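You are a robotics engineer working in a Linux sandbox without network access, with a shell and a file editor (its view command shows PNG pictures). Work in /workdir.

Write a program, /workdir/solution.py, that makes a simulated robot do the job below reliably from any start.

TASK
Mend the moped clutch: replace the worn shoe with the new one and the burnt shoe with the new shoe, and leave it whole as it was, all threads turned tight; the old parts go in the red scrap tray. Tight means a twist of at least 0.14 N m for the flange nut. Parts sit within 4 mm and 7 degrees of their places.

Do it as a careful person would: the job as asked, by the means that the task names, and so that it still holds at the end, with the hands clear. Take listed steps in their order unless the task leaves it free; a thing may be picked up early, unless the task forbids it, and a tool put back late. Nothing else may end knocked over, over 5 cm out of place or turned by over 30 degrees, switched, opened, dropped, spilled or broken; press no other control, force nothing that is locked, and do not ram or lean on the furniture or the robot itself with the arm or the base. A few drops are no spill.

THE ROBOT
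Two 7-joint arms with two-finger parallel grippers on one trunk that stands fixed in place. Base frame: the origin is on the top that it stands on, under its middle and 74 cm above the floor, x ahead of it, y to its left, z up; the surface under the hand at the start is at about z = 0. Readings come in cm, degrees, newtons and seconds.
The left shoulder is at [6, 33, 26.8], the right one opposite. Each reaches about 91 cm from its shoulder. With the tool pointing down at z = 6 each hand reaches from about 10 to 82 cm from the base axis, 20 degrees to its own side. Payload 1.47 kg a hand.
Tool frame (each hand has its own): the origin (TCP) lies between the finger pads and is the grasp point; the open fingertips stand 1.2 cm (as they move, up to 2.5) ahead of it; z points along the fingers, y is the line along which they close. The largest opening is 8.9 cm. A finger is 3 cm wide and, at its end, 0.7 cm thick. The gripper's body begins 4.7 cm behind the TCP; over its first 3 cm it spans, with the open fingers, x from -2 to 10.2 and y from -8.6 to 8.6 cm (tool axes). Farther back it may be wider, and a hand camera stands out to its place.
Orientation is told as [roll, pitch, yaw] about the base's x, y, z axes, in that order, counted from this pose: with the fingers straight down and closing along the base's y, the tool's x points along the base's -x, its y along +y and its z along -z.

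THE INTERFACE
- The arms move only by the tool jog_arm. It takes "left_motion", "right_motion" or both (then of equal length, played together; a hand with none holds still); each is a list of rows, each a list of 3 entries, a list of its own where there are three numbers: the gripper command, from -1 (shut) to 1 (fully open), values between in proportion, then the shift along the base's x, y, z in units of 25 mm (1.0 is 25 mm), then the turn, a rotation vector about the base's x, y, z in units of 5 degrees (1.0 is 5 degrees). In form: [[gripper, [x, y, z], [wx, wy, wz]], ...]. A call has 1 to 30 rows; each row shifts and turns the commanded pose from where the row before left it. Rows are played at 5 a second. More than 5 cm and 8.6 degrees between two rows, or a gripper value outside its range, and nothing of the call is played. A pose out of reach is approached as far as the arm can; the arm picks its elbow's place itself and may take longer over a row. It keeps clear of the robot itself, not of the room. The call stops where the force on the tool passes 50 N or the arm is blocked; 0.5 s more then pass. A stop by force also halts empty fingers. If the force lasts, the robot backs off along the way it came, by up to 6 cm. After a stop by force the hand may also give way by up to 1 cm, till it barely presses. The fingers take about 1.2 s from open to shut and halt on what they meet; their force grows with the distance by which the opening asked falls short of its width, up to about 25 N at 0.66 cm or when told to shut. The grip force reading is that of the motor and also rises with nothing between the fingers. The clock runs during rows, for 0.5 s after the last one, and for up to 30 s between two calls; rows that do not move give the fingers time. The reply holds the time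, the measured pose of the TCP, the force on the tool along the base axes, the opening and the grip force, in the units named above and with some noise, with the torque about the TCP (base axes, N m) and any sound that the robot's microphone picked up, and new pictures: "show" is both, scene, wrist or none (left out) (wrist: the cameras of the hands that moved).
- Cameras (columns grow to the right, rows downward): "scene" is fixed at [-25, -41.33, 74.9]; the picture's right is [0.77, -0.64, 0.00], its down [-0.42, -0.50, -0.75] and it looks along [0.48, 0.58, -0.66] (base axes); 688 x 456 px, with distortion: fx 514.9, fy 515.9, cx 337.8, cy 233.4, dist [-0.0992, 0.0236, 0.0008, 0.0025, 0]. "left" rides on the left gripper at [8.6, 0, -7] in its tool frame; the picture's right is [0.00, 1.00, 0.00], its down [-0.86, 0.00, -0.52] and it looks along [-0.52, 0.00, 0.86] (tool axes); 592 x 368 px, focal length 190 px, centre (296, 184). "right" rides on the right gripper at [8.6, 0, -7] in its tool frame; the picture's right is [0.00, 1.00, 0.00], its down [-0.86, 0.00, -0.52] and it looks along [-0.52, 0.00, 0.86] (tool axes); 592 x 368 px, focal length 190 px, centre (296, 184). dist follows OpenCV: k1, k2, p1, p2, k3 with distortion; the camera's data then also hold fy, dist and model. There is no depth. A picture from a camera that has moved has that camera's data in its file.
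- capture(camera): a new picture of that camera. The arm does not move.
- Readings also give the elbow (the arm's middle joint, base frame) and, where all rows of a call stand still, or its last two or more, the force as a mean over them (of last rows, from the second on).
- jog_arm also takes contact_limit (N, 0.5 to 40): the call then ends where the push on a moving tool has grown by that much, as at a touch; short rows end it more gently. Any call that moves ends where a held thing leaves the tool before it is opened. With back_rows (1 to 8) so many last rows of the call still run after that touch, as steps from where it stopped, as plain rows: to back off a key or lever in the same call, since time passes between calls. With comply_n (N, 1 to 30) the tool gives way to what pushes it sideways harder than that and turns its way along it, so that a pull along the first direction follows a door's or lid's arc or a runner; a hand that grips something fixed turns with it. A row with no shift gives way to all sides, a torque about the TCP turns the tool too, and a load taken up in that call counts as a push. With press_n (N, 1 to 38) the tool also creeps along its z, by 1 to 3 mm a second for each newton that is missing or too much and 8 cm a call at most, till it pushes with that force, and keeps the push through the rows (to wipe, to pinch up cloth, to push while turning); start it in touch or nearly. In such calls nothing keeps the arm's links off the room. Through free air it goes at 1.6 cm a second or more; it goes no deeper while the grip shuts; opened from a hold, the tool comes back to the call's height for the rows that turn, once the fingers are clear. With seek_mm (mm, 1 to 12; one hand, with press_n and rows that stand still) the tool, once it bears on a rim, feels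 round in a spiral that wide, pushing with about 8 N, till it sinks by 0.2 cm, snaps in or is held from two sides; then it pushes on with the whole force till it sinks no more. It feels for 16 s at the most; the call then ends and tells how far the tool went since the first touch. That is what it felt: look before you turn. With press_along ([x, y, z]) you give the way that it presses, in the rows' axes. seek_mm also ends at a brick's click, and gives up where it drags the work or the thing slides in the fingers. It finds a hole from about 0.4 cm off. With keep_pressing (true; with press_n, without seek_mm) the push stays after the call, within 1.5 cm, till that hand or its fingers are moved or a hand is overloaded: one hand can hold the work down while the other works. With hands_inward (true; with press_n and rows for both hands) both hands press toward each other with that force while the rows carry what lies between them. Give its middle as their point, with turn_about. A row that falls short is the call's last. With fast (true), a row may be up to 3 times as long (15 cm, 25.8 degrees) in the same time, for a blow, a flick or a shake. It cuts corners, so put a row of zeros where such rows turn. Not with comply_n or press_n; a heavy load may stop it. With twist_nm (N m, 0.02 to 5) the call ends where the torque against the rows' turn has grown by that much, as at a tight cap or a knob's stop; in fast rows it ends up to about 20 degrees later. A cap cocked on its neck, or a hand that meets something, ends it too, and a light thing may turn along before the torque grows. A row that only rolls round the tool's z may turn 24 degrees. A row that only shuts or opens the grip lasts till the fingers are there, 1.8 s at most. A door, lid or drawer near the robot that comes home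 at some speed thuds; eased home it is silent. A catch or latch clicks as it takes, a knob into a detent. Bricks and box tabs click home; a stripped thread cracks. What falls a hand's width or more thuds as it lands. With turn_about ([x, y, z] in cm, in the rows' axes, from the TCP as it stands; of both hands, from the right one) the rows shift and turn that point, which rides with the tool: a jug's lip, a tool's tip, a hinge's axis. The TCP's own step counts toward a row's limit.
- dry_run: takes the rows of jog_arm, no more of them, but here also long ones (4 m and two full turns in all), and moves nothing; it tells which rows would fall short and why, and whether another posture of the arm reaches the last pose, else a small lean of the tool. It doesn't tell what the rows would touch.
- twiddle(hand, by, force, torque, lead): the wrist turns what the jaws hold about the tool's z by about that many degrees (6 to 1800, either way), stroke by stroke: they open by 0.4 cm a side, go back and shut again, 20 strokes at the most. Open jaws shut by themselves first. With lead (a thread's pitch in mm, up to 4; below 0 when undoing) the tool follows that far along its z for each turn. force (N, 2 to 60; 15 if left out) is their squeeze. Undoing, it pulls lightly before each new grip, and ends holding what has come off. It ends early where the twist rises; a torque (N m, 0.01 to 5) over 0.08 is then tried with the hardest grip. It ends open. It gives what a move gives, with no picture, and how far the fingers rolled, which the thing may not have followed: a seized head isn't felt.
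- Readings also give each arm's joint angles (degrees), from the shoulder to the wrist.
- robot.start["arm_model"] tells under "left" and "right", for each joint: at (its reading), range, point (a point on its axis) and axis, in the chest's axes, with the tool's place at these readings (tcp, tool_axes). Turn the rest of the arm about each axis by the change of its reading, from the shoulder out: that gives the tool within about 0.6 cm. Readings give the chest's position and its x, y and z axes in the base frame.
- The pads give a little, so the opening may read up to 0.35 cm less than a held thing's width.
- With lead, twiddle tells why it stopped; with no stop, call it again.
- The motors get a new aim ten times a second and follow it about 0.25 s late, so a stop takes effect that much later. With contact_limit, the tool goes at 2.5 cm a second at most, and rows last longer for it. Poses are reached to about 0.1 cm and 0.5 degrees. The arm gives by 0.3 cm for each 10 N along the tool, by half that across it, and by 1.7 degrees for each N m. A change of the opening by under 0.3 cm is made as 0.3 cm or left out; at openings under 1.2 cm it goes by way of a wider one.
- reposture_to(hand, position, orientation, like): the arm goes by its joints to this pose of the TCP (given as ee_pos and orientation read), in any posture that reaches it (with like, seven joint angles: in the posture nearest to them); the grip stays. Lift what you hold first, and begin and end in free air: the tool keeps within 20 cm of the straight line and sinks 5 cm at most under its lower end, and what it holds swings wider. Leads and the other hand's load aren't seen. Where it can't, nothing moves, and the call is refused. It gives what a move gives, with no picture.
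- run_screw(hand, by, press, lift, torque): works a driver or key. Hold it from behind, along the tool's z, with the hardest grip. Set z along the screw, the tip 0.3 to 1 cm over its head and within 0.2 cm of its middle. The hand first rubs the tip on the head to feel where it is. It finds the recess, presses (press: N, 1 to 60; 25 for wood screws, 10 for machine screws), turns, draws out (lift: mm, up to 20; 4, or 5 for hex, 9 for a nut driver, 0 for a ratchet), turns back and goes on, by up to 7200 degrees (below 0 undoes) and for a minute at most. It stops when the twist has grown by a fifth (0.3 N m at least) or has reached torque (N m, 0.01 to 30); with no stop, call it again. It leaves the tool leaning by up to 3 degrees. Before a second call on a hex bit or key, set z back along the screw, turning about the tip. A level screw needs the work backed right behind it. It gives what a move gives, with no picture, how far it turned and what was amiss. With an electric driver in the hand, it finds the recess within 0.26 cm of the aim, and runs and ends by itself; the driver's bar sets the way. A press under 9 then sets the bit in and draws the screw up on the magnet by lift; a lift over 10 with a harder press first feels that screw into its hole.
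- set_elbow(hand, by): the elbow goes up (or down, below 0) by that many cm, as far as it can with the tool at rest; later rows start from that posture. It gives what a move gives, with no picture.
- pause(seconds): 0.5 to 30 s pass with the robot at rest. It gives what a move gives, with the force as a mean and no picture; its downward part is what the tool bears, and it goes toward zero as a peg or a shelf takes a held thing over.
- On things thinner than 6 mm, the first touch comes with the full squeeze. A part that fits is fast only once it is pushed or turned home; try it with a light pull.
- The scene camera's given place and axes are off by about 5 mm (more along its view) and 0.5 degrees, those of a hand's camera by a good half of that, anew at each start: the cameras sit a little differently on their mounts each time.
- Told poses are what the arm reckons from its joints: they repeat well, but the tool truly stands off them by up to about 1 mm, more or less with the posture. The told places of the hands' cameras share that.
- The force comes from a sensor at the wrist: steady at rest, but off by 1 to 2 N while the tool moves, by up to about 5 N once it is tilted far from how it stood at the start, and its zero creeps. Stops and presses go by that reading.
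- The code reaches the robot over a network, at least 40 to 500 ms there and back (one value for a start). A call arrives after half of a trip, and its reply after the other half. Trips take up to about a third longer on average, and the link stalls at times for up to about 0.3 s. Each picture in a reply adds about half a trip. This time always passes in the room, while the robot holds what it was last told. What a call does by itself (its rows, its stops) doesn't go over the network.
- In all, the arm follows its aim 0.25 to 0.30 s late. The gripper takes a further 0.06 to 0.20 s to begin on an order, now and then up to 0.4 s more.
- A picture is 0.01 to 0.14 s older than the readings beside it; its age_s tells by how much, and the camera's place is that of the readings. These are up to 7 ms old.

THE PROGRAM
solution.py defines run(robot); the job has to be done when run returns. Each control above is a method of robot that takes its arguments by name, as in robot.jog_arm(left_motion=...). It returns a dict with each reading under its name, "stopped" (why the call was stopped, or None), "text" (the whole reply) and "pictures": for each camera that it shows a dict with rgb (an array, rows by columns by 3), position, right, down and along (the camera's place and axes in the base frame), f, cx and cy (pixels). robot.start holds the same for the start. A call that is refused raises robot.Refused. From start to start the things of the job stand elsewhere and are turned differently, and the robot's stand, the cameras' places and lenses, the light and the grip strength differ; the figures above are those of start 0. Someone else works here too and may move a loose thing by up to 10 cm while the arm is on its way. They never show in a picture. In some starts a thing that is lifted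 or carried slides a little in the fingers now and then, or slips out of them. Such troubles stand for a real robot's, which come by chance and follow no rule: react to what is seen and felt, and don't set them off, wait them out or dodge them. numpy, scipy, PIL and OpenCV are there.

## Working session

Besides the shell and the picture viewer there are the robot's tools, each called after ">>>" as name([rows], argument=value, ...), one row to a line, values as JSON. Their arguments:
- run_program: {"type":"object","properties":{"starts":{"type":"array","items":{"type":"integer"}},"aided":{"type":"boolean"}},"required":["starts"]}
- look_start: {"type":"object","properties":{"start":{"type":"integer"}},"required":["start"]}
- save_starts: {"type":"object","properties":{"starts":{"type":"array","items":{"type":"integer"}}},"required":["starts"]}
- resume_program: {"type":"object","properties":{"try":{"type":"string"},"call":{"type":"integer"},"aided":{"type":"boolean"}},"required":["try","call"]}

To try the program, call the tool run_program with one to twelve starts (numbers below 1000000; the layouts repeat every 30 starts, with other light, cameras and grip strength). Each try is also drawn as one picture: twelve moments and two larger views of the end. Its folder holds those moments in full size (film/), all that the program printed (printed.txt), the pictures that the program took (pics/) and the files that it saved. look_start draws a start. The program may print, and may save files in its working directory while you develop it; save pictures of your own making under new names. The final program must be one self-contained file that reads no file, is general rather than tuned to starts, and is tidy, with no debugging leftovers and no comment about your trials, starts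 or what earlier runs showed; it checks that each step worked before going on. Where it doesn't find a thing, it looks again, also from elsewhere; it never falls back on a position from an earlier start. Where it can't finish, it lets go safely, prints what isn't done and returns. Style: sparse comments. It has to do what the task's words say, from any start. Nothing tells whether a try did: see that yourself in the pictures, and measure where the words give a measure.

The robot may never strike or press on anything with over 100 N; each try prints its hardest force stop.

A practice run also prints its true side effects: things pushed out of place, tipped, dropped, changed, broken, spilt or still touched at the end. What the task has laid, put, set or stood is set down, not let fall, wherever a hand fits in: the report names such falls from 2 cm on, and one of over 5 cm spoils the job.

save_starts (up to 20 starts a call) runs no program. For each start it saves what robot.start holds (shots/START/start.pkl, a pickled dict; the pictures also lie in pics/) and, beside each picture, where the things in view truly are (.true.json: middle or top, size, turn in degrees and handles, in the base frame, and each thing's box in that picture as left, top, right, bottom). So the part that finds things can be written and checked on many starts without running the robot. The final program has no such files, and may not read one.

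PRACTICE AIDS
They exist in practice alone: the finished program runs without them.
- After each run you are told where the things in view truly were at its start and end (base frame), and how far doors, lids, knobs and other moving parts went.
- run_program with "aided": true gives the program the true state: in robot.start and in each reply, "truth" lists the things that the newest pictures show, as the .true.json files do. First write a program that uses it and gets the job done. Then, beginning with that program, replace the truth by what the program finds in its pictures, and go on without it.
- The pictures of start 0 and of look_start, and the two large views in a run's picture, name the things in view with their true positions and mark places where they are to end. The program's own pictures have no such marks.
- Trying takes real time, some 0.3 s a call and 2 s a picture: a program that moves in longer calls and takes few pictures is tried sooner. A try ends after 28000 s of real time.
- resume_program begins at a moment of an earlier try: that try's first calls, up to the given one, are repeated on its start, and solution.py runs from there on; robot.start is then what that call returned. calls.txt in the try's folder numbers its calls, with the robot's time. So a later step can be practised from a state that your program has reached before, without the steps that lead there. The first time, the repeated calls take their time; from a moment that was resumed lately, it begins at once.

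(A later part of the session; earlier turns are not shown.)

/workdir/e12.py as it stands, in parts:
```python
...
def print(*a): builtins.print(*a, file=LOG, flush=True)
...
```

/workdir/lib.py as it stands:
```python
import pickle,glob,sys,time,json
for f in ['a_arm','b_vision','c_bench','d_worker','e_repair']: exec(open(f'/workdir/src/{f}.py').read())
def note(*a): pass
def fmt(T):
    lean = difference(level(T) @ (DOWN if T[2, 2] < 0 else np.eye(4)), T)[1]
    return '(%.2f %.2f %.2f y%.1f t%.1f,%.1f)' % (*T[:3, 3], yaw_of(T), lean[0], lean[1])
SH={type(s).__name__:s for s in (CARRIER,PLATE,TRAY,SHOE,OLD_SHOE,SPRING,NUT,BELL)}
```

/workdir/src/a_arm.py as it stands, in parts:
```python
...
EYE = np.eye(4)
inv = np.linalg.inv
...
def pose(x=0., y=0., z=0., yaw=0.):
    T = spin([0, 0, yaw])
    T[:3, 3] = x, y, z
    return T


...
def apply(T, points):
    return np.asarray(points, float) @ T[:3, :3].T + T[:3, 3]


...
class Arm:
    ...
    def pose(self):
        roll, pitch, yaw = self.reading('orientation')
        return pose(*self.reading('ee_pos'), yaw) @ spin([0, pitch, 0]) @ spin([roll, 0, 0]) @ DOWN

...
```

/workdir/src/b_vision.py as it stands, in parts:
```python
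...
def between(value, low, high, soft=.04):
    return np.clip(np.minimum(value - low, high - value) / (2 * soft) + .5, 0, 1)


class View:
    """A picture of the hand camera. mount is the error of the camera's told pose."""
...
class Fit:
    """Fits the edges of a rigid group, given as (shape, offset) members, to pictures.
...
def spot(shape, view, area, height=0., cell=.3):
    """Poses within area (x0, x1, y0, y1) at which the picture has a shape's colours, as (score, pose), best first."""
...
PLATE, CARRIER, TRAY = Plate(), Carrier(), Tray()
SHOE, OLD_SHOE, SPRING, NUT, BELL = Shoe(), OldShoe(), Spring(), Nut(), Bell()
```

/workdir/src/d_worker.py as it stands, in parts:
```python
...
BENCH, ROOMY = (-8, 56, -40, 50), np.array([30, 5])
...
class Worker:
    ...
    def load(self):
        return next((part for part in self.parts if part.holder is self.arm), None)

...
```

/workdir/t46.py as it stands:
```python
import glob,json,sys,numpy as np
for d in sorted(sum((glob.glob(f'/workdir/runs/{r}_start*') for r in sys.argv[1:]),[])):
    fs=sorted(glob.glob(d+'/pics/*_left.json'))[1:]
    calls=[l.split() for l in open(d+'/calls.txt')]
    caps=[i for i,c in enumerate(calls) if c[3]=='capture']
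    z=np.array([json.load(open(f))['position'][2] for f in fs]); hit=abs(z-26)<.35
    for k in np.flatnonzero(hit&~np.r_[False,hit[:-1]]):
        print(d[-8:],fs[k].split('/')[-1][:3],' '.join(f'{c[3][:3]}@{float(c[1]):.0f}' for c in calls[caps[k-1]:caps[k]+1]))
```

>>> run_program(starts=[560,561,562,563,564,565,566,567,568,569])

```text
start 560: the program ran to its end; ended at 907 s after 350 calls; force stops 0; side effects: none; picture: runs/082_start560/film.png
truly, at the start (base frame, cm): new shoe middle [30.3, 5.7, 1.4], turned -39.0 degrees; new shoe middle [3.8, 21.6, 1.4], turned 169.0 degrees; blue shoe spring middle [19.7, 5.7, 5.9], turned 175.0 degrees; blue shoe spring middle [19.3, 0.3, 5.9], turned 175.0 degrees; clutch bell middle [19.5, 3.0, 6.1], turned -90.0 degrees; flange nut middle [19.5, 3.0, 9.3], turned -90.0 degrees; worn shoe middle [21.4, 2.8, 4.9], turned -90.0 degrees; burnt shoe middle [17.6, 3.2, 4.9], turned 90.0 degrees; red scrap tray top [20.5, -16.5, 0.4], turned -90.0 degrees; clutch leaflet middle [50.1, -6.6, 13.3], turned -93.0 degrees; red scrap tray middle [20.5, -16.5, 1.3], turned -90.0 degrees; red plug cap middle [31.4, 43.8, 3.4], turned -90.0 degrees; long head nut middle [26.0, 40.6, 2.1], turned -90.0 degrees
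truly, at the end (base frame, cm): new shoe middle [21.5, 2.8, 4.9], turned -91.0 degrees; new shoe middle [17.6, 3.1, 4.9], turned 91.0 degrees; blue shoe spring middle [19.7, 5.6, 5.9], turned 176.0 degrees; blue shoe spring middle [19.3, 0.2, 5.9], turned 176.0 degrees; clutch bell middle [19.5, 3.0, 6.1], turned -89.0 degrees; flange nut middle [19.5, 3.0, 9.3], turned -97.0 degrees; worn shoe middle [24.8, -16.3, 1.8], turned 90.0 degrees; burnt shoe middle [17.8, -17.6, 1.8], turned 151.0 degrees; red scrap tray top [20.5, -16.5, 0.4], turned -90.0 degrees; red scrap tray middle [20.5, -16.5, 1.3], turned -90.0 degrees; clutch leaflet middle [50.1, -6.6, 13.3], turned -93.0 degrees; thick washer middle [20.8, 40.6, 2.1], turned -90.0 degrees; hollow dowel middle [15.6, 40.6, 1.6], turned -90.0 degrees; long head nut middle [26.0, 40.6, 2.1], turned -90.0 degrees
The clutch has both new shoes, its nut is tight, and the old shoes are in the tray.

start 561: the program ran to its end; ended at 940 s after 359 calls; force stops 0; side effects: none; picture: runs/082_start561/film.png
truly, at the start (base frame, cm): new shoe middle [22.3, 22.7, 1.4], turned 45.0 degrees; new shoe middle [31.6, 3.4, 1.4], turned 173.0 degrees; blue shoe spring middle [19.7, 0.7, 5.9], turned 175.0 degrees; blue shoe spring middle [19.3, -4.7, 5.9], turned 175.0 degrees; clutch bell middle [19.5, -2.0, 6.1], turned -90.0 degrees; flange nut middle [19.5, -2.0, 9.3], turned -90.0 degrees; worn shoe middle [21.4, -2.2, 4.9], turned -90.0 degrees; burnt shoe middle [17.6, -1.8, 4.9], turned 90.0 degrees; red scrap tray top [20.5, -21.5, 0.4], turned -90.0 degrees; clutch leaflet middle [51.6, -9.5, 13.3], turned -87.0 degrees; red scrap tray middle [20.5, -21.5, 1.3], turned -90.0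 degrees; red plug cap middle [31.4, 38.8, 3.4], turned -90.0 degrees; long head nut middle [26.0, 35.6, 2.1], turned -90.0 degrees; thick washer middle [20.8, 35.6, 2.1], turned -90.0 degrees
truly, at the end (base frame, cm): new shoe middle [21.4, -2.1, 4.9], turned -89.0 degrees; new shoe middle [17.6, -1.9, 4.9], turned 90.0 degrees; blue shoe spring middle [19.6, 0.7, 5.9], turned 176.0 degrees; blue shoe spring middle [19.3, -4.8, 5.9], turned 176.0 degrees; clutch bell middle [19.5, -2.0, 6.1], turned -90.0 degrees; flange nut middle [19.5, -2.0, 9.3], turned -99.0 degrees; worn shoe middle [24.8, -22.3, 1.8], turned 90.0 degrees; burnt shoe middle [18.3, -21.3, 1.8], turned 90.0 degrees; red scrap tray top [20.5, -21.5, 0.4], turned -90.0 degrees; red scrap tray middle [20.5, -21.5, 1.3], turned -90.0 degrees; clutch leaflet middle [51.6, -9.5, 13.3], turned -87.0 degrees; thick washer middle [20.8, 35.6, 2.1], turned -90.0 degrees; hollow dowel middle [15.6, 35.6, 1.6], turned -90.0 degrees; long head nut middle [26.0, 35.6, 2.1], turned -90.0 degrees
The clutch has both new shoes, its nut is tight, and the old shoes are in the tray.

start 562: the program ran to its end; ended at 972 s after 418 calls; force stops 0; side effects: none; picture: runs/082_start562/film.png
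truly, at the start (base frame, cm): new shoe middle [2.8, 16.5, 1.4], turned 171.0 degrees; new shoe middle [24.3, 18.4, 1.4], turned 25.0 degrees; blue shoe spring middle [14.7, 5.7, 5.9], turned 175.0 degrees; clutch bell middle [14.5, 3.0, 6.1], turned -90.0 degrees; flange nut middle [14.5, 3.0, 9.3], turned -90.0 degrees; worn shoe middle [16.4, 2.8, 4.9], turned -90.0 degrees; burnt shoe middle [12.6, 3.2, 4.9], turned 90.0 degrees; red scrap tray top [15.5, -16.5, 0.4], turned -90.0 degrees; clutch leaflet middle [44.7, -6.2, 13.3], turned -82.0 degrees; red plug cap middle [26.4, 43.8, 3.4], turned -90.0 degrees; long head nut middle [21.0, 40.6, 2.1], turned -90.0 degrees; red scrap tray middle [15.5, -16.5, 1.3], turned -90.0 degrees; thick washer middle [15.8, 40.6, 2.1], turned -90.0 degrees; long head nut middle [21.0, 45.0, 2.1], turned -90.0 degrees
truly, at the end (base frame, cm): new shoe middle [12.6, 3.1, 4.9], turned 91.0 degrees; new shoe middle [16.4, 2.8, 4.9], turned -90.0 degrees; blue shoe spring middle [14.6, 5.6, 5.9], turned 176.0 degrees; blue shoe spring middle [14.2, 0.2, 5.9], turned 176.0 degrees; clutch bell middle [14.5, 3.0, 6.1], turned -90.0 degrees; flange nut middle [14.5, 3.0, 9.3], turned -95.0 degrees; worn shoe middle [19.7, -16.9, 1.8], turned 136.0 degrees; burnt shoe middle [13.3, -15.3, 1.8], turned 90.0 degrees; red scrap tray top [15.5, -16.5, 0.4], turned -90.0 degrees; red scrap tray middle [15.5, -16.5, 1.3], turned -90.0 degrees; clutch leaflet middle [44.7, -6.2, 13.3], turned -82.0 degrees; thick washer middle [15.8, 40.6, 2.1], turned -90.0 degrees; hollow dowel middle [10.6, 40.6, 1.6], turned -90.0 degrees
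The clutch has both new shoes, its nut is tight, and the old shoes are in the tray.

start 563: the program ran to its end; ended at 935 s after 373 calls; force stops 1, the hardest at 50 N; side effects: none; picture: runs/082_start563/film.png
truly, at the start (base frame, cm): new shoe middle [6.1, 17.9, 1.4], turned -115.0 degrees; new shoe middle [41.1, 26.2, 1.4], turned -91.0 degrees; blue shoe spring middle [29.7, 5.7, 5.9], turned 175.0 degrees; blue shoe spring middle [29.3, 0.3, 5.9], turned 175.0 degrees; clutch bell middle [29.5, 3.0, 6.1], turned -90.0 degrees; flange nut middle [29.5, 3.0, 9.3], turned -90.0 degrees; worn shoe middle [31.4, 2.8, 4.9], turned -90.0 degrees; burnt shoe middle [27.6, 3.2, 4.9], turned 90.0 degrees; red scrap tray top [30.5, -16.5, 0.4], turned -90.0 degrees; long head nut middle [36.0, 40.6, 2.1], turned -90.0 degrees; red plug cap middle [41.4, 43.8, 3.4], turned -90.0 degrees; thick washer middle [30.8, 40.6, 2.1], turned -90.0 degrees; clutch leaflet middle [59.7, 2.9, 13.3], turned -88.0 degrees; long head nut middle [36.0, 45.0, 2.1], turned -90.0 degrees; red scrap tray middle [30.5, -16.5, 1.3], turned -90.0 degrees; hollow dowel middle [25.6, 40.6, 1.6], turned -90.0 degrees
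truly, at the end (base frame, cm): new shoe middle [27.6, 3.1, 4.9], turned 90.0 degrees; new shoe middle [31.4, 2.9, 4.9], turned -89.0 degrees; blue shoe spring middle [29.7, 5.7, 5.9], turned 176.0 degrees; blue shoe spring middle [29.2, 0.2, 5.9], turned 176.0 degrees; clutch bell middle [29.5, 3.0, 6.1], turned -90.0 degrees; flange nut middle [29.5, 3.0, 9.3], turned -96.0 degrees; worn shoe middle [34.8, -17.3, 1.8], turned 90.0 degrees; burnt shoe middle [29.0, -17.1, 1.8], turned 105.0 degrees; red scrap tray top [30.5, -16.5, 0.4], turned -90.0 degrees; red scrap tray middle [30.5, -16.5, 1.3], turned -90.0 degrees; clutch leaflet middle [59.7, 2.9, 13.3], turned -88.0 degrees; thick washer middle [30.8, 40.6, 2.1], turned -90.0 degrees; hollow dowel middle [25.6, 40.6, 1.6], turned -90.0 degrees; long head nut middle [36.0, 40.6, 2.1], turned -90.0 degrees
The clutch has both new shoes, its nut is tight, and the old shoes are in the tray.

start 564: the program ran to its end; ended at 916 s after 372 calls; force stops 0; side effects: none; picture: runs/082_start564/film.png
truly, at the start (base frame, cm): new shoe middle [13.0, 21.6, 1.4], turned -172.0 degrees; new shoe middle [30.2, 21.2, 1.4], turned -130.0 degrees; blue shoe spring middle [19.7, 10.7, 5.9], turned 175.0 degrees; blue shoe spring middle [19.3, 5.3, 5.9], turned 175.0 degrees; clutch bell middle [19.5, 8.0, 6.1], turned -90.0 degrees; flange nut middle [19.5, 8.0, 9.3], turned -90.0 degrees; worn shoe middle [21.4, 7.8, 4.9], turned -90.0 degrees; burnt shoe middle [17.5, 8.2, 4.9], turned 90.0 degrees; red scrap tray top [20.5, -11.5, 0.4], turned -90.0 degrees; red plug cap middle [31.4, 48.8, 3.4], turned -90.0 degrees; clutch leaflet middle [50.5, 8.6, 13.3], turned -89.0 degrees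; long head nut middle [26.0, 45.6, 2.1], turned -90.0 degrees; thick washer middle [20.8, 45.6, 2.1], turned -90.0 degrees; long head nut middle [26.0, 50.0, 2.1], turned -90.0 degrees; thick washer middle [20.8, 50.0, 2.1], turned -90.0 degrees; new spark plug middle [31.4, 56.6, 4.7], turned -90.0 degrees
truly, at the end (base frame, cm): new shoe middle [21.5, 7.8, 4.9], turned -91.0 degrees; new shoe middle [17.5, 8.1, 4.9], turned 90.0 degrees; blue shoe spring middle [19.8, 10.6, 5.9], turned 174.0 degrees; blue shoe spring middle [19.2, 5.2, 5.9], turned 175.0 degrees; clutch bell middle [19.5, 8.0, 6.1], turned -90.0 degrees; flange nut middle [19.5, 8.0, 9.3], turned -96.0 degrees; worn shoe middle [24.9, -12.4, 1.8], turned 90.0 degrees; burnt shoe middle [16.3, -10.1, 1.8], turned -59.0 degrees; red scrap tray top [20.5, -11.5, 0.4], turned -90.0 degrees; red scrap tray middle [20.5, -11.5, 1.3], turned -90.0 degrees; clutch leaflet middle [50.5, 8.6, 13.3], turned -89.0 degrees; thick washer middle [20.8, 45.6, 2.1], turned -90.0 degrees; long head nut middle [26.0, 45.6, 2.1], turned -90.0 degrees
The clutch has both new shoes, its nut is tight, and the old shoes are in the tray.

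start 565: the program ran to its end; ended at 846 s after 348 calls; force stops 0; side effects: none; picture: runs/082_start565/film.png
truly, at the start (base frame, cm): new shoe middle [17.9, 19.1, 1.4], turned -27.0 degrees; new shoe middle [32.2, 18.0, 1.4], turned 102.0 degrees; blue shoe spring middle [29.7, -4.3, 5.9], turned 175.0 degrees; blue shoe spring middle [29.3, -9.7, 5.9], turned 175.0 degrees; clutch bell middle [29.5, -7.0, 6.1], turned -90.0 degrees; flange nut middle [29.5, -7.0, 9.3], turned -90.0 degrees; worn shoe middle [31.4, -7.2, 4.9], turned -90.0 degrees; burnt shoe middle [27.6, -6.8, 4.9], turned 90.0 degrees; red scrap tray top [30.5, -26.5, 0.4], turned -90.0 degrees; red scrap tray middle [30.5, -26.5, 1.3], turned -90.0 degrees; clutch leaflet middle [56.8, -0.1, 13.3], turned -91.0 degrees; long head nut middle [36.0, 30.6, 2.1], turned -90.0 degrees; red plug cap middle [41.4, 33.8, 3.4], turned -90.0 degrees; thick washer middle [30.8, 30.6, 2.1], turned -90.0 degrees; hollow dowel middle [25.6, 30.6, 1.6], turned -90.0 degrees; long head nut middle [36.0, 35.0, 2.1], turned -90.0 degrees
truly, at the end (base frame, cm): new shoe middle [27.6, -6.9, 4.9], turned 90.0 degrees; new shoe middle [31.4, -7.1, 4.9], turned -89.0 degrees; blue shoe spring middle [29.7, -4.4, 5.9], turned 176.0 degrees; blue shoe spring middle [29.3, -9.8, 5.9], turned 176.0 degrees; clutch bell middle [29.5, -7.0, 6.1], turned -90.0 degrees; flange nut middle [29.5, -7.0, 9.3], turned -96.0 degrees; worn shoe middle [34.8, -27.3, 1.8], turned 90.0 degrees; burnt shoe middle [28.4, -26.2, 1.8], turned 90.0 degrees; red scrap tray top [30.5, -26.5, 0.4], turned -90.0 degrees; red scrap tray middle [30.5, -26.5, 1.3], turned -90.0 degrees; clutch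 leaflet middle [56.8, -0.1, 13.3], turned -91.0 degrees; thick washer middle [30.8, 30.6, 2.1], turned -90.0 degrees; hollow dowel middle [25.6, 30.6, 1.6], turned -90.0 degrees; long head nut middle [36.0, 30.6, 2.1], turned -90.0 degrees
The clutch has both new shoes, its nut is tight, and the old shoes are in the tray.

start 566: the program ran to its end; ended at 907 s after 366 calls; force stops 0; side effects: none; picture: runs/082_start566/film.png
truly, at the start (base frame, cm): new shoe middle [18.8, 40.4, 1.4], turned -138.0 degrees; new shoe middle [33.7, 33.2, 1.4], turned -18.0 degrees; blue shoe spring middle [24.7, 15.7, 5.9], turned 175.0 degrees; blue shoe spring middle [24.3, 10.3, 5.9], turned 175.0 degrees; clutch bell middle [24.5, 13.0, 6.1], turned -90.0 degrees; flange nut middle [24.5, 13.0, 9.3], turned -90.0 degrees; worn shoe middle [26.4, 12.8, 4.9], turned -90.0 degrees; burnt shoe middle [22.5, 13.2, 4.9], turned 90.0 degrees; red scrap tray top [25.5, -6.5, 0.4], turned -90.0 degrees; red plug cap middle [36.4, 53.8, 3.4], turned -90.0 degrees; clutch leaflet middle [52.8, 22.3, 13.3], turned -86.0 degrees; new spark plug middle [36.4, 61.6, 4.7], turned -90.0 degrees; long head nut middle [31.0, 50.6, 2.1], turned -90.0 degrees; long head nut middle [31.0, 55.0, 2.1], turned -90.0 degrees; long head nut middle [31.0, 59.4, 2.1], turned -90.0 degrees; thick washer middle [25.8, 50.6, 2.1], turned -90.0 degrees
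truly, at the end (base frame, cm): new shoe middle [22.6, 13.1, 4.9], turned 90.0 degrees; new shoe middle [26.5, 12.9, 4.9], turned -90.0 degrees; blue shoe spring middle [24.7, 15.7, 5.9], turned 176.0 degrees; blue shoe spring middle [24.3, 10.3, 5.9], turned 176.0 degrees; clutch bell middle [24.5, 13.0, 6.1], turned -90.0 degrees; flange nut middle [24.5, 13.0, 9.3], turned -94.0 degrees; worn shoe middle [29.9, -7.2, 1.8], turned 90.0 degrees; burnt shoe middle [24.0, -7.1, 1.8], turned 105.0 degrees; red scrap tray top [25.5, -6.5, 0.4], turned -90.0 degrees; red scrap tray middle [25.5, -6.5, 1.3], turned -90.0 degrees; clutch leaflet middle [52.8, 22.3, 13.3], turned -86.0 degrees; thick washer middle [25.8, 50.6, 2.1], turned -90.0 degrees; hollow dowel middle [20.6, 50.6, 1.6], turned -90.0 degrees; long head nut middle [31.0, 50.6, 2.1], turned -90.0 degrees
The clutch has both new shoes, its nut is tight, and the old shoes are in the tray.

start 567: the program ran to its end; ended at 76 s after 30 calls; force stops 0; side effects: none; picture: runs/082_start567/film.png
truly, at the start (base frame, cm): new shoe middle [25.2, -1.8, 1.4], turned 154.0 degrees; new shoe middle [12.3, 21.4, 1.4], turned 68.0 degrees; blue shoe spring middle [14.3, 0.3, 5.9], turned 175.0 degrees; clutch bell middle [14.5, 3.0, 6.1], turned -90.0 degrees; flange nut middle [14.5, 3.0, 9.3], turned -90.0 degrees; worn shoe middle [16.4, 2.8, 4.9], turned -90.0 degrees; burnt shoe middle [12.6, 3.2, 4.9], turned 90.0 degrees; red scrap tray top [15.5, -16.5, 0.4], turned -90.0 degrees; clutch leaflet middle [43.6, 2.9, 13.3], turned -86.0 degrees; red scrap tray middle [15.5, -16.5, 1.3], turned -90.0 degrees
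truly, at the end (base frame, cm): new shoe middle [25.2, -1.8, 1.4], turned 154.0 degrees; new shoe middle [12.3, 21.4, 1.4], turned 68.0 degrees; blue shoe spring middle [14.3, 0.3, 5.9], turned 175.0 degrees; clutch bell middle [14.5, 3.0, 6.1], turned -90.0 degrees; flange nut middle [14.5, 3.0, 9.3], turned -90.0 degrees; worn shoe middle [16.4, 2.8, 4.9], turned -90.0 degrees; burnt shoe middle [12.6, 3.2, 4.9], turned 90.0 degrees; red scrap tray top [15.5, -16.5, 0.4], turned -90.0 degrees; red scrap tray middle [15.5, -16.5, 1.3], turned -90.0 degrees; clutch leaflet middle [43.6, 2.9, 13.3], turned -86.0 degrees
Stopped because the clutch, the tray and two new shoes are not all to be seen. Not done: finding the parts; the whole repair.

start 568: the program ran to its end; ended at 1012 s after 401 calls; force stops 0; side effects: none; picture: runs/082_start568/film.png
truly, at the start (base frame, cm): new shoe middle [8.3, 14.9, 1.4], turned 17.0 degrees; new shoe middle [33.4, 16.8, 1.4], turned -49.0 degrees; blue shoe spring middle [29.7, 5.7, 5.9], turned 175.0 degrees; blue shoe spring middle [29.3, 0.3, 5.9], turned 175.0 degrees; clutch bell middle [29.5, 3.0, 6.1], turned -90.0 degrees; flange nut middle [29.5, 3.0, 9.3], turned -90.0 degrees; worn shoe middle [31.4, 2.8, 4.9], turned -90.0 degrees; burnt shoe middle [27.6, 3.2, 4.9], turned 90.0 degrees; red scrap tray top [30.5, -16.5, 0.4], turned -90.0 degrees; clutch leaflet middle [61.7, 2.2, 13.3], turned -94.0 degrees; red scrap tray middle [30.5, -16.5, 1.3], turned -90.0 degrees; long head nut middle [36.0, 40.6, 2.1], turned -90.0 degrees; red plug cap middle [41.4, 43.8, 3.4], turned -90.0 degrees; thick washer middle [30.8, 40.6, 2.1], turned -90.0 degrees; long head nut middle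 [36.0, 45.0, 2.1], turned -90.0 degrees; hollow dowel middle [25.6, 40.6, 1.6], turned -90.0 degrees
truly, at the end (base frame, cm): new shoe middle [31.4, 2.8, 4.9], turned -89.0 degrees; new shoe middle [27.6, 3.1, 4.9], turned 91.0 degrees; blue shoe spring middle [29.7, 5.7, 5.9], turned 175.0 degrees; blue shoe spring middle [29.3, 0.2, 5.9], turned 175.0 degrees; clutch bell middle [29.5, 3.0, 6.1], turned -90.0 degrees; flange nut middle [29.5, 3.0, 9.3], turned -96.0 degrees; worn shoe middle [34.8, -17.3, 1.8], turned 90.0 degrees; burnt shoe middle [28.8, -16.2, 1.8], turned 90.0 degrees; red scrap tray top [30.5, -16.5, 0.4], turned -90.0 degrees; red scrap tray middle [30.5, -16.5, 1.3], turned -90.0 degrees; clutch leaflet middle [61.7, 2.2, 13.3], turned -94.0 degrees; long head nut middle [36.0, 40.6, 2.1], turned -90.0 degrees
The clutch has both new shoes, its nut is tight, and the old shoes are in the tray.

start 569: the program ran to its end; ended at 814 s after 332 calls; force stops 0; side effects: none; picture: runs/082_start569/film.png
truly, at the start (base frame, cm): new shoe middle [24.6, 17.5, 1.4], turned 12.0 degrees; new shoe middle [38.0, 16.3, 1.4], turned -99.0 degrees; blue shoe spring middle [29.7, 5.7, 5.9], turned 175.0 degrees; blue shoe spring middle [29.3, 0.3, 5.9], turned 175.0 degrees; clutch bell middle [29.5, 3.0, 6.1], turned -90.0 degrees; flange nut middle [29.5, 3.0, 9.3], turned -90.0 degrees; worn shoe middle [31.4, 2.8, 4.9], turned -90.0 degrees; burnt shoe middle [27.6, 3.2, 4.9], turned 90.0 degrees; red scrap tray top [30.5, -16.5, 0.4], turned -90.0 degrees; clutch leaflet middle [58.6, 11.0, 13.3], turned -83.0 degrees; red scrap tray middle [30.5, -16.5, 1.3], turned -90.0 degrees; long head nut middle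 [36.0, 40.6, 2.1], turned -90.0 degrees; thick washer middle [30.8, 40.6, 2.1], turned -90.0 degrees; red plug cap middle [41.4, 43.8, 3.4], turned -90.0 degrees; hollow dowel middle [25.6, 40.6, 1.6], turned -90.0 degrees
truly, at the end (base frame, cm): new shoe middle [27.6, 3.1, 4.9], turned 91.0 degrees; new shoe middle [31.4, 2.8, 4.9], turned -90.0 degrees; blue shoe spring middle [29.7, 5.6, 5.9], turned 176.0 degrees; blue shoe spring middle [29.3, 0.2, 5.9], turned 176.0 degrees; clutch bell middle [29.5, 3.0, 6.1], turned -90.0 degrees; flange nut middle [29.5, 3.0, 9.3], turned -95.0 degrees; worn shoe middle [34.8, -17.3, 1.8], turned 90.0 degrees; burnt shoe middle [28.7, -16.2, 1.8], turned 90.0 degrees; red scrap tray top [30.5, -16.5, 0.4], turned -90.0 degrees; red scrap tray middle [30.5, -16.5, 1.3], turned -90.0 degrees; clutch leaflet middle [58.6, 11.0, 13.3], turned -83.0 degrees; thick washer middle [30.8, 40.6, 2.1], turned -90.0 degrees; hollow dowel middle [25.6, 40.6, 1.6], turned -90.0 degrees; long head nut middle [36.0, 40.6, 2.1], turned -90.0 degrees
The clutch has both new shoes, its nut is tight, and the old shoes are in the tray.
```

```bash
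cd /workdir; ls runs/082_start567/pics; cat runs/082_start567/calls.txt | tr '\n' ';'; echo; python t46.py 082; sed -n 1,200p src/b_vision.py
```

```text
000_left.json
000_left.png
000_right.json
000_right.png
000_scene.json
000_scene.png
009_left.json
009_left.png
013_left.json
013_left.png
017_left.json
017_left.png
020_left.json
020_left.png
024_left.json
024_left.png
028_left.json
028_left.png
032_left.json
032_left.png
036_left.json
036_left.png
1 1.3 s jog_arm;2 4.8 s reposture_to;3 6.2 s reposture_to;4 7.5 s jog_arm;5 9.1 s reposture_to;6 9.5 s dry_run;7 10.5 s jog_arm;8 10.8 s capture;9 11.3 s dry_run;10 14.1 s jog_arm;11 14.4 s capture;12 14.9 s dry_run;13 22.0 s jog_arm;14 22.3 s capture;15 22.8 s dry_run;16 25.4 s jog_arm;17 25.8 s capture;18 26.3 s dry_run;19 28.5 s jog_arm;20 28.9 s capture;21 36.0 s dry_run;22 39.3 s jog_arm;23 39.6 s capture;24 48.1 s dry_run;25 50.2 s jog_arm;26 50.6 s capture;27 60.8 s dry_run;28 63.0 s jog_arm;29 63.4 s capture;30 75.8 s jog_arm;
start562 071 cap@62 jog@64 jog@67 twi@118 jog@123 twi@175 jog@180 twi@229 jog@231 dry@232 jog@235 jog@236 jog@238 dry@238 jog@242 cap@242
start563 225 cap@479 jog@481 jog@485 jog@487 jog@489 dry@490 jog@492 jog@493 jog@494 dry@495 jog@496 cap@496


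# ---------------------------------------------------------------- pictures

TINTS = {'yellow': (.5, .5, -1), 'orange': (1, -1, 0), 'blue': (-.8, -.2, 1), 'red': (1, -.5, -.5),
         'light': (.33, .33, .33), 'any': (0, 0, 0)}


def between(value, low, high, soft=.04):
    return np.clip(np.minimum(value - low, high - value) / (2 * soft) + .5, 0, 1)


class View:
    """A picture of the hand camera. mount is the error of the camera's told pose."""

    def __init__(self, picture, mount, hand, width):
        self.rgb = picture['rgb'].astype(np.float32)
        self.light = 255 * (self.rgb / 255) ** 1.6
        told = pose(*picture['position'])
        told[:3, :3] = np.transpose([picture['right'], picture['down'], picture['along']])
        self.camera = told @ mount
        self.focal = picture['f']
        self.centre = np.array([picture['cx'], picture['cy']]) - .5
        self.size = np.array(self.rgb.shape[1::-1])
        self.fingers = self.cover([apply(hand, finger_points(width, side)) for side in (1, -1)], 2)
        self.fingers[int(.88 * self.size[1]):] = True
        self.colours = self.classify()

    def classify(self):
        red, green, blue = cv2.split(np.log(cv2.GaussianBlur(self.rgb, (0, 0), .6) + 4))
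        r, b = red - green, blue - green
        greenish = (between(r, -.5, -.12) * between(b, -.4, .08) > .5) & ~self.fingers
        bright = green - np.median(green[greenish] if greenish.any() else green)
        if greenish.mean() > .05:  # the mat serves as a colour reference
            r, b = r - np.median(r[greenish]) - .25, b - np.median(b[greenish]) - .14
        colours = {'mat': between(r, -.5, -.13) * between(b, -.4, .04),
                   'yellow': between(r, -.1, .5) * between(b, -9, -.7),
                   'orange': between(r, .2, .85) * between(b, -9, -.15),
                   'red': between(r, .7, 9) * between(b, -.5, .4),
                   'blue': between(r, -9, -.15) * between(b, .2, 9),
                   'brass': between(r, -.05, .4) * between(b, -9, -.14),
                   'grey': between(r, -.13, .15) * between(b, -.2, .2)}
        colours['light'] = colours['grey'] * between(bright, .4, 9, .15)
        colours['plain'] = between(r, -.13, .3) * between(b, -.35, .2)
        colours['bluish'] = between(b, .14, 9)
        return {name: (image * ~self.fingers).astype(np.float32) for name, image in colours.items()}

    def unlike(self, mask):
        """How far each pixel's colour is from the usual yellow within a mask, from 0 to 1; mere shadows do not count."""
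        shades = np.log(self.rgb + 4)
        shades -= np.median(shades[mask & ~self.fingers], 0) if (mask & ~self.fingers).any() else 0
        unlike = cv2.morphologyEx(between(norm(shades, axis=2), .45, 99, .15), cv2.MORPH_CLOSE, np.ones((3, 3), np.uint8))
        paler = cv2.erode(between(shades[..., 2] - shades[..., 1], .35, 99, .1) * mask, np.ones((2, 2), np.uint8))
        return unlike * cv2.dilate(paler, np.ones((8, 8), np.uint8))

    def darker(self, mask):
        """How far each pixel is darker in red than is usual within a mask, from 0 to 1; print does not count."""
        shade = cv2.morphologyEx(np.log(self.rgb[..., 0] + 4), cv2.MORPH_CLOSE, np.ones((11, 11), np.uint8))
        return between(np.median(shade[mask]) - shade, .2, 99, .08)

    def project(self, points):
        local = (points - self.camera[:3, 3]) @ self.camera[:3, :3]
        return self.focal * local[..., :2] / np.maximum(local[..., 2:], .5) + self.centre

    def ground(self, z):
        """The point at height z that each pixel looks at."""
        pixels = (np.indices(self.size).T - self.centre) / self.focal
        rays = np.dstack([pixels, np.ones(pixels.shape[:2])]) @ self.camera[:3, :3].T
        return self.camera[:3, 3] + rays * (z - self.camera[2, 3]) / np.minimum(rays[..., 2:], -1e-3)

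    def cover(self, solids, grow=1):
        """Mask of the pixels that convex point sets hide, grown or shrunk by some pixels."""
        mask = np.zeros(self.rgb.shape[:2], np.uint8)
        for points in solids:
            cv2.fillConvexPoly(mask, cv2.convexHull(np.round(self.project(points)).astype(np.int32)), 1)
        return (cv2.dilate if grow > 0 else cv2.erode)(mask, np.ones((2 * abs(grow) + 1,) * 2, np.uint8)) > 0

    def sample(self, image, points):
        """An image's values at a two-dimensional array of points, 0 outside."""
        pixels = self.project(points).astype(np.float32)
        return cv2.remap(image, pixels[..., 0], pixels[..., 1], cv2.INTER_LINEAR)

    def match(self, edges, T, hidden, reach):
        """For each visible model point: the point, the picture's edge near it, its normal, and if there is one."""
        eye = apply(inv(T), self.camera[:3, 3])
        local, tangent, outward = edges[:, :3], edges[:, 3:6], edges[:, 6:9]
        pixels = self.project(apply(T, local))
        facing = ((eye - local) * outward).sum(1) / norm(eye - local, axis=1)
        seen = ((pixels > 3) & (pixels < self.size - 4)).all(1) & ((edges[:, 12] == 0) | (facing * edges[:, 12] > .03))
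        column, row = np.round(pixels[seen]).astype(int).T
        seen[seen] = ~hidden[row, column]
        local, pixels, tint = local[seen], pixels[seen], edges[seen, 9:12]
        if not seen.any():
            return local, pixels, pixels, seen[seen]
        along = self.project(apply(T, local + .01 * tangent[seen])) - pixels
        normal = along[:, ::-1] * [1, -1] / norm(along, axis=1)[:, None]
        normal *= np.sign(((self.project(apply(T, local + .01 * outward[seen])) - pixels) * normal).sum(1))[:, None]
        offsets = np.arange(-reach - 1, reach + 1.1, .5)
        grid = (pixels[:, None] + normal[:, None] * offsets[:, None]).astype(np.float32)
        profile = cv2.remap(self.light, grid[..., 0], grid[..., 1], cv2.INTER_CUBIC, borderMode=cv2.BORDER_REPLICATE)
        fall = profile[:, :-2] - profile[:, 2:]
        fall = np.where(tint.any(1)[:, None], (fall * tint[:, None]).sum(2), norm(fall, axis=2) / 1.7)
        before, peak, after = fall[:, :-2], fall[:, 1:-1], fall[:, 2:]
        strong = (peak >= before) & (peak >= after) & (peak > .8 + .03 * profile[:, 2:-2].mean(2))
        merit = np.where(strong, peak, 0) * np.exp(-.5 * (offsets[2:-2] / reach) ** 2)
        best = np.arange(len(local)), merit.argmax(1)
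        curve = np.minimum(before[best] - 2 * peak[best] + after[best], -1e-6)
        offset = offsets[2:-2][best[1]] + .25 * np.clip((before[best] - after[best]) / curve, -2, 2)
        return local, pixels + normal * offset[:, None], normal, merit[best] > 0


class Fit:
    """Fits the edges of a rigid group, given as (shape, offset) members, to pictures.

    spread is the leeway of the pose along and about its own axes; solids hide the edges that lie below their tops.
    """

    def __init__(self, members, views, start, spread, solids=(), reaches=(6, 4, 2.5, 1.5), mount_spread=(0,) * 6):
        spread = np.r_[spread, mount_spread, .25]
        free = np.flatnonzero(spread)
        state = np.zeros(13)
        pairs = [(view, shape, offset,
                  view.fingers | view.cover([s for s in solids if s[:, 2].max() > (start @ offset)[2, 3] + shape.top]))
                 for view in views for shape, offset in members]

        def placed(x):
            """Each member's pose as the camera would see it without the mount error x."""
            T, undo = start @ nudge(x[:6]), inv(nudge(x[6:12]))
            return [view.camera @ undo @ inv(view.camera) @ T @ offset for view, _, offset, _ in pairs]

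        def residuals(x):
            return np.concatenate([((pair[0].project(apply(T, local)) - edge) * normal).sum(1) + x[12]
                                   for pair, T, (local, edge, normal, _) in zip(pairs, placed(x), matches)])

        for reach in reaches:
            matches = [view.match(shape.edges(apply(inv(T), view.camera[:3, 3])), T, hidden, reach)
                       for (view, shape, _, hidden), T in zip(pairs, placed(state))]
            found = np.concatenate([match[3] for match in matches])
            for _ in range(3):
                error = residuals(state)
                J = np.transpose([(residuals(state + 1e-3 * np.eye(13)[k]) - error) / 1e-3 for k in free])
                weight = found / (1 + (error / (.3 * reach)) ** 2) ** 2 / (.25 * reach) ** 2
                normal_matrix = J.T @ (J * weight[:, None]) + np.diag(spread[free] ** -2)
                state[free] -= np.linalg.solve(normal_matrix, J.T @ (weight * error) + state[free] / spread[free] ** 2)
        self.pose, self.mount = start @ nudge(state[:6]), nudge(state[6:12])
        self.count = int((found & (abs(residuals(state)) < .8)).sum())
        self.share = self.count / max(len(found), 1)
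        self.good = self.share > members[0][0].share and self.count >= members[0][0].count


def spot(shape, view, area, height=0., cell=.3):
    """Poses within area (x0, x1, y0, y1) at which the picture has a shape's colours, as (score, pose), best first."""
    half = int(max(abs(points[:, :2]).max() for points, _, _ in shape.colours) / cell * 1.42) + 1
    xs, ys = (np.arange(low - half * cell, high + (half + 1) * cell, cell) for low, high in (area[:2], area[2:]))
    grid = np.stack(np.meshgrid(xs, ys, [height], indexing='ij'), -1)[:, :, 0]
    layers = [view.sample(view.colours[colour], grid + [0, 0, points[0, 2]]) for points, colour, _ in shape.colours]
    yaws = np.arange(0, shape.period, shape.yaw_step)
    scores = np.zeros((len(yaws), len(xs), len(ys)), np.float32)
    for score, yaw in zip(scores, yaws):
        for layer, (points, _, weight) in zip(layers, shape.colours):
            kernel = np.zeros((2 * half + 1,) * 2, np.float32)
            cells = np.round(apply(pose(yaw=yaw), points)[:, :2] / cell).astype(int) + half
            np.add.at(kernel, tuple(cells.T), weight / len(points))
            score += cv2.filter2D(layer, -1, kernel, borderType=cv2.BORDER_CONSTANT)
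    scores, grid = scores[:, half:-half, half:-half], grid[half:-half, half:-half]
    best, found = scores.max(0), []
    while len(found) < 4 and best.max() > shape.score:
        i, j = np.unravel_index(best.argmax(), best.shape)
        found.append((float(best[i, j]), pose(*grid[i, j], yaws[scores[:, i, j].argmax()])))
        best[norm(grid - grid[i, j], axis=2) < shape.spacing] = 0
    return found


def match_outline(shape, views, evidence, near, reach, floor, tilt):
    """The pose, within 45 degrees of a tilt, at which a shape covers most evidence, and how well (about 1 at best).

    evidence holds, for each view, an image for each of the shape's hues.
    """
    rng = np.random.default_rng(0)
    skin, normals = (shape.skin[0] - shape.middle).astype(np.float32), shape.skin[1].astype(np.float32)
    hue, size = shape.hue_at(shape.skin[0]), norm(skin, axis=1).mean()

    def scores(turns, places, blurred, n):
        R = turns.as_matrix().astype(np.float32).transpose(0, 2, 1)
        points, outward, total = skin[:n] @ R + places[:, None].astype(np.float32), normals[:n] @ R, 0
        for view, images in zip(views, blurred):
            sight = view.camera[:3, 3] - places
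            facing = (outward @ (sight / norm(sight, axis=1)[:, None])[..., None].astype(np.float32))[..., 0]
            for k, image in enumerate(images):
                mine = hue[:n] == k
                total += 4 * (np.maximum(facing[:, mine], 0) * view.sample(image, points[:, mine])).sum(1) / n / len(views)
        ground, z = floor.under(points, 0), points[..., 2]
        sunk = np.clip(ground - z - .2 * (ground > 0), 0, .5).mean(1) + np.maximum(-z.min(1), 0)
        support = np.where(floor.hill(points) > 0, 1, floor.under(points, 1))
        afloat = np.maximum((z - support).min(1) - .2, 0)
        steady = np.exp(60 * ((R[:, :, 2] @ shape.rests.T).max(1) - 1))
        ruled_out = (abs(np.degrees(np.arccos(np.clip(R[:, 2, 2], -1, 1))) - tilt) > 45) | (floor.hill(places) > 2)
        return total - .5 * sunk - .1 * afloat + .06 * steady * (ground.max(1) < 1) - ruled_out

    step = max(.4, reach / 70)
```

```bash
cd /workdir && python - <<'EOF'
import cv2, glob, numpy as np
fs = sorted(glob.glob('runs/082_start567/pics/0[0-3][0-9]_left.png'))[1:]
ims = [cv2.imread(f) for f in fs]
cv2.imwrite('v/s567.png', np.vstack([np.hstack(ims[i:i+2]) for i in range(0, 8, 2)]))
EOF
```

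```text
(no output)
```

View /workdir/v/s567.png

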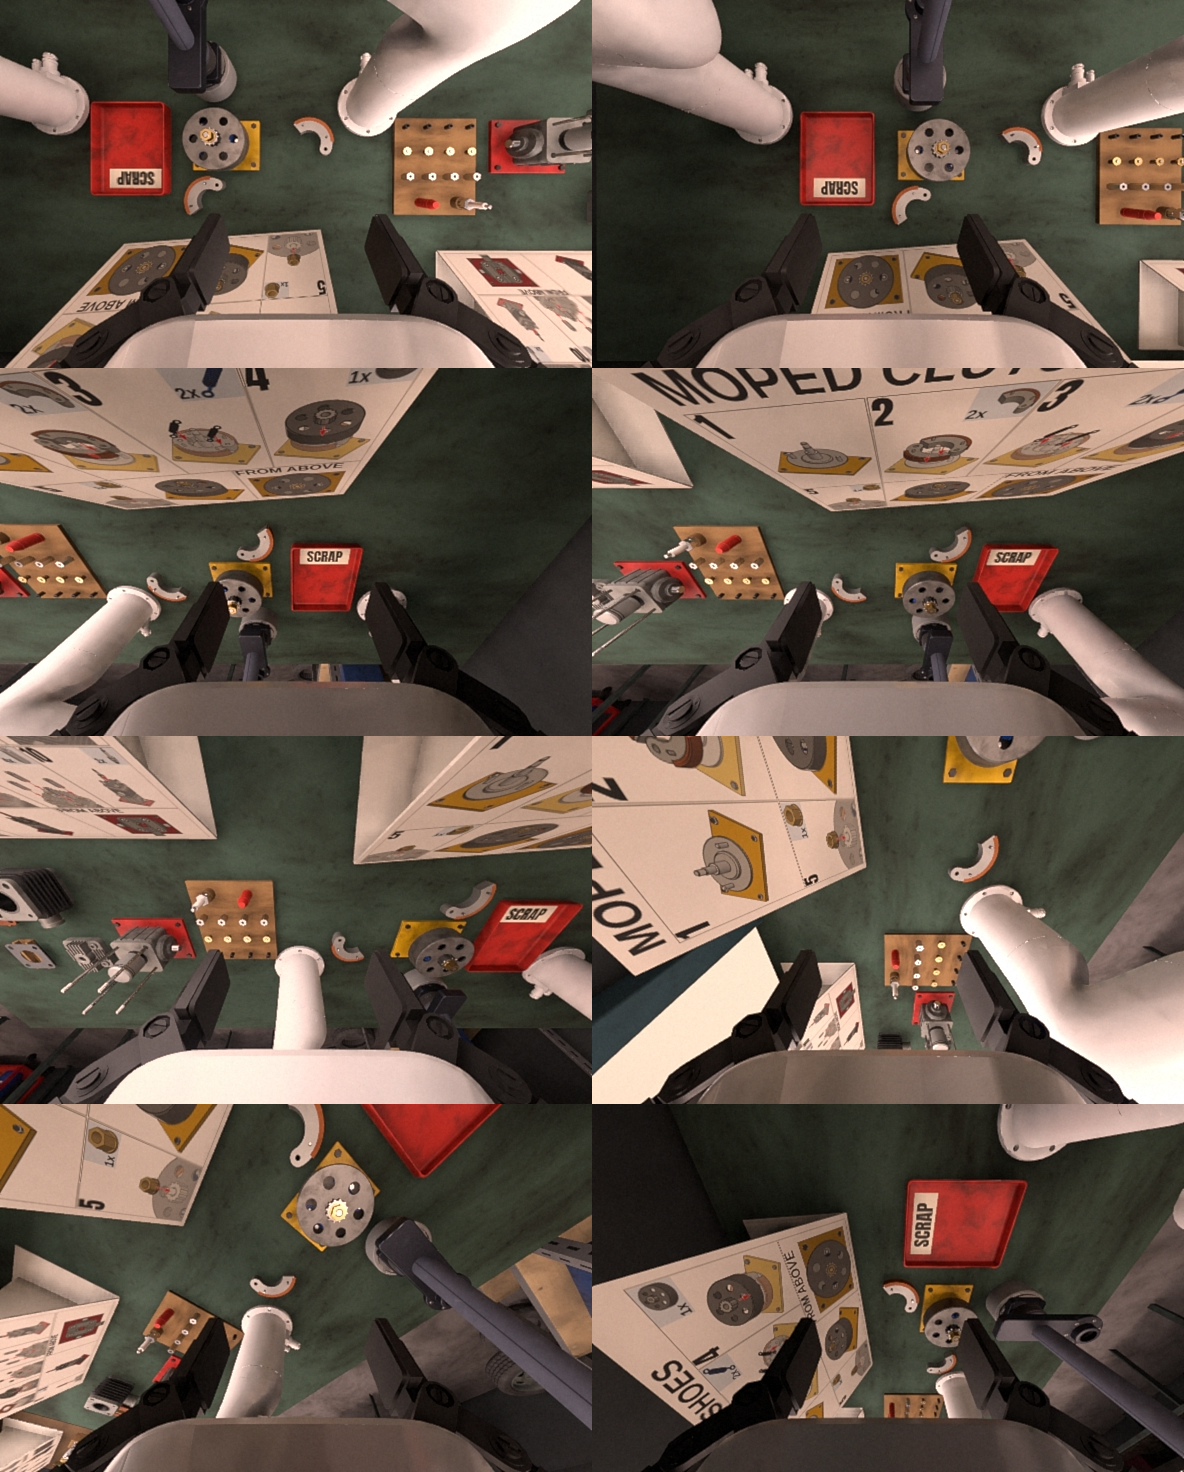

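```bash
cd /workdir && cat runs/082_start567/pics/009_left.json; echo; cat > q4.py <<'EOF'
exec(open('/workdir/lib.py').read())
def load_view(f):
    j = json.load(open(f[:-4] + '.json')); j['rgb'] = cv2.imread(f)[..., ::-1]
    cam = pose(*j['position']); cam[:3, :3] = np.transpose([j['right'], j['down'], j['along']])
    mount = pose(8.6, 0, -7); mount[:3, :3] = np.transpose([[0, 1, 0], [-.86, 0, -.52], [-.52, 0, .86]])
    return View(j, EYE, cam @ inv(mount), 8.87)
if __name__ == '__main__':
    fs = sorted(glob.glob('runs/082_start567/pics/0[0-3][0-9]_left.png'))[1:]
    for f in fs:
        v = load_view(f)
        red, green, blue = cv2.split(np.log(cv2.GaussianBlur(v.rgb, (0, 0), .6) + 4)); r, b = red - green, blue - green
        g = (between(r, -.5, -.12) * between(b, -.4, .08) > .5) & ~v.fingers
        print(f[-12:], 'greenish %.2f' % g.mean(), 'r %.2f b %.2f' % (np.median(r[g]), np.median(b[g])))
        for shape in (PLATE, TRAY, SHOE):
            out = []
            for score, T in spot(shape, v, BENCH, 0, .4):
                hiding = [apply(T, s) for s in shape.solids + shape.covers]
                fit = Fit([(shape, EYE)], [v], T, (.5, .5, 0, 0, 0, 6), hiding, (4, 3, 2, 1.5))
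                out.append('%.2f %s n%d %.2f %s' % (score, fmt(fit.pose), fit.count, fit.share, fit.good))
            print('   ', type(shape).__name__, out)
EOF
python q4.py; sed -n '/^class Tray/,/^class Spring/p' src/b_vision.py
```

```text
{"position": [22.3, 18.14, 40.42], "right": [-0.0011, 1.0, -0.0034], "down": [1.0, 0.0011, -0.0013], "along": [-0.0013, -0.0034, -1.0], "f": 189.6, "cx": 296.0, "cy": 184.0, "age_s": 0.047}
009_left.png greenish 0.00 r -0.12 b -0.28
    Plate []
    Tray []
    Shoe []
013_left.png greenish 0.00 r -0.13 b -0.28
    Plate []
    Tray []
    Shoe []
017_left.png greenish 0.00 r -0.12 b -0.28
    Plate []
    Tray []
    Shoe []
020_left.png greenish 0.00 r -0.12 b -0.27
    Plate []
    Tray []
    Shoe []
024_left.png greenish 0.00 r -0.12 b -0.23
    Plate []
    Tray []
    Shoe []
028_left.png greenish 0.03 r -0.14 b 0.02
    Plate []
    Tray []
    Shoe []
032_left.png greenish 0.00 r nan b nan
    Plate []
    Tray []
    Shoe []
036_left.png greenish 0.00 r -0.14 b -0.32
    Plate []
    Tray []
    Shoe []
class Tray(Shape):
    period, spacing, hues = 180, 10., ['red']
    lines = outline(oblong(9.4, 7.4), 2.5, 26, 'red', facing=-1)
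    colours = [(np.vstack([border(oblong(9.2, 7.2, 2.)), border(oblong(8.4, 6.4, 2.))]), 'red', .6),
               (border(oblong(11., 9., 2.)), 'mat', .4), (border(oblong(10.3, 8.3, 2.)), 'red', -.4)]
    solids = [prism(oblong(9.6, 7.6), 0, .4)] + [prism(oblong(*half) + side * np.array(middle), 0, 2.5)
                                                 for half, middle in (((.3, 7.6), (9.3, 0, 0)), ((9.6, .3), (0, 7.3, 0)))
                                                 for side in (1, -1)]
    ends = [oblong(2.6, 5.9, .4) + [x, 0, 0] for x in (6.3, -6.3)]  # one of them bears a printed label
    share = .7


PIVOT = np.array([3.7, 0, 0])
POSTS = polar(3.7, np.array([37.5, 132.5]))


def shoe_edges(tint):
    return np.vstack([arc(2.51, 3, 150, 1.83, 40, tint, -1), arc(4.89, 2, 21, 1.83, 6, tint),
                      arc(1.18, 180, 360, 1.83, 20, tint, centre=PIVOT),
                      arc(.39, 0, 360, 1.83, 14, tint, -1, centre=PIVOT),
                      outline(polar(np.array([4.5, 2.5]), 152.6), 1.83, 10, tint, closed=False)])


def shoe_solids(radius):
    corners = [sector(2.5, radius, a, a + 32) for a in (24, 56, 88, 120)]
    corners += [sector(2.5, 4.88, 0, 24), ring(1.18, n=10, centre=PIVOT)]
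    return [prism(c, 0, 1.85) for c in corners] + [prism(ring(.25, n=6, centre=post), 1.8, 2.8) for post in POSTS]


class Shoe(Shape):
    lines = np.vstack([shoe_edges('light'), arc(4.46, 27, 146, 1.81, 40, 'light'), arc(5.17, 27, 146, 1.8, 40, 'orange'),
                       outline(polar(np.array([4.5, 5.2]), 23.6), 1.8, 3, 'orange', closed=False),
                       outline(polar(np.array([5.2, 4.5]), 148.7), 1.8, 3, 'orange', closed=False)])
    underside = lines * (np.arange(13) != 2)
    face = polar(np.array([[3.], [3.9]]), np.arange(-10, 150, 8), 1.8).reshape(-1, 3)
    around = np.vstack([polar(6., np.arange(0, 160, 12), 1.8), polar(1.6, np.arange(30, 150, 20), 1.8),
                        polar(3.7, np.array([-32, 166]), 1.8)])
    colours = [(polar(4.83, np.arange(28, 146, 5), 1.8), 'orange', .4), (face, 'light', .35),
               (around, 'light', -.25), (around, 'mat', .25)]
    solids = shoe_solids(5.18)
    share, play, hues = .7, (.3, .15, .3, 1, 3, 3), ['plain', 'orange']
    rise, push, home, spirals, seated_grips = 2.2, 4.5, .35, (0, 2), 3
    grips = [Grip(tool(*polar(3.7, angle, .75 + .024 * abs(lean)), angle + side) @ spin([0, lean, 0]) @ pose(z=-2),
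                  3., 4.1, .8 * abs(lean) + .06 * abs(angle - 85))
             for lean in (0, 10, -10, 18, -18, 26, -26) for side in (90, -90)
             for angle in (85, 73, 97, 61, 109, 49, 121, 37, 133)]
    turns = [pose(yaw=yaw) for yaw in (0, 9, -9)]  # it slides through the fingers along its arc
    pinches = ([(polar(3.7, angle, .9), polar(1, angle), 2.75) for angle in range(20, 150, 15)]
               + [(PIVOT + [0, 0, .9], polar(1, angle), 2.4) for angle in (-20, 0, 20)]
               + [(polar(3.7, angle, .9), (0, 0, 1), 1.8) for angle in (0, 70, 85, 100)])

    def hue_at(self, points):
        return (norm(points[:, :2], axis=1) > 4.5) & (points[:, 1] > .44 * points[:, 0]) & (len(self.hues) > 1)


class OldShoe(Shoe):
    lines = np.vstack([shoe_edges('any'), arc(4.92, 27, 146, 1.8, 40, 'any')])
    underside = lines * (np.arange(13) != 2)
    colours = [(Shoe.face, 'grey', .65), (Shoe.around, 'grey', -.35), (Shoe.around, 'mat', .35)]
    solids = shoe_solids(4.95)
    share, hues = .6, ['plain']


class Spring(Shape):
numpy/_core/fromnumeric.py:3860: RuntimeWarning: Mean of empty slice.
  return _methods._mean(a, axis=axis, dtype=dtype,
numpy/_core/_methods.py:144: RuntimeWarning: invalid value encountered in divide
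  ret = ret.dtype.type(ret / rcount)
```

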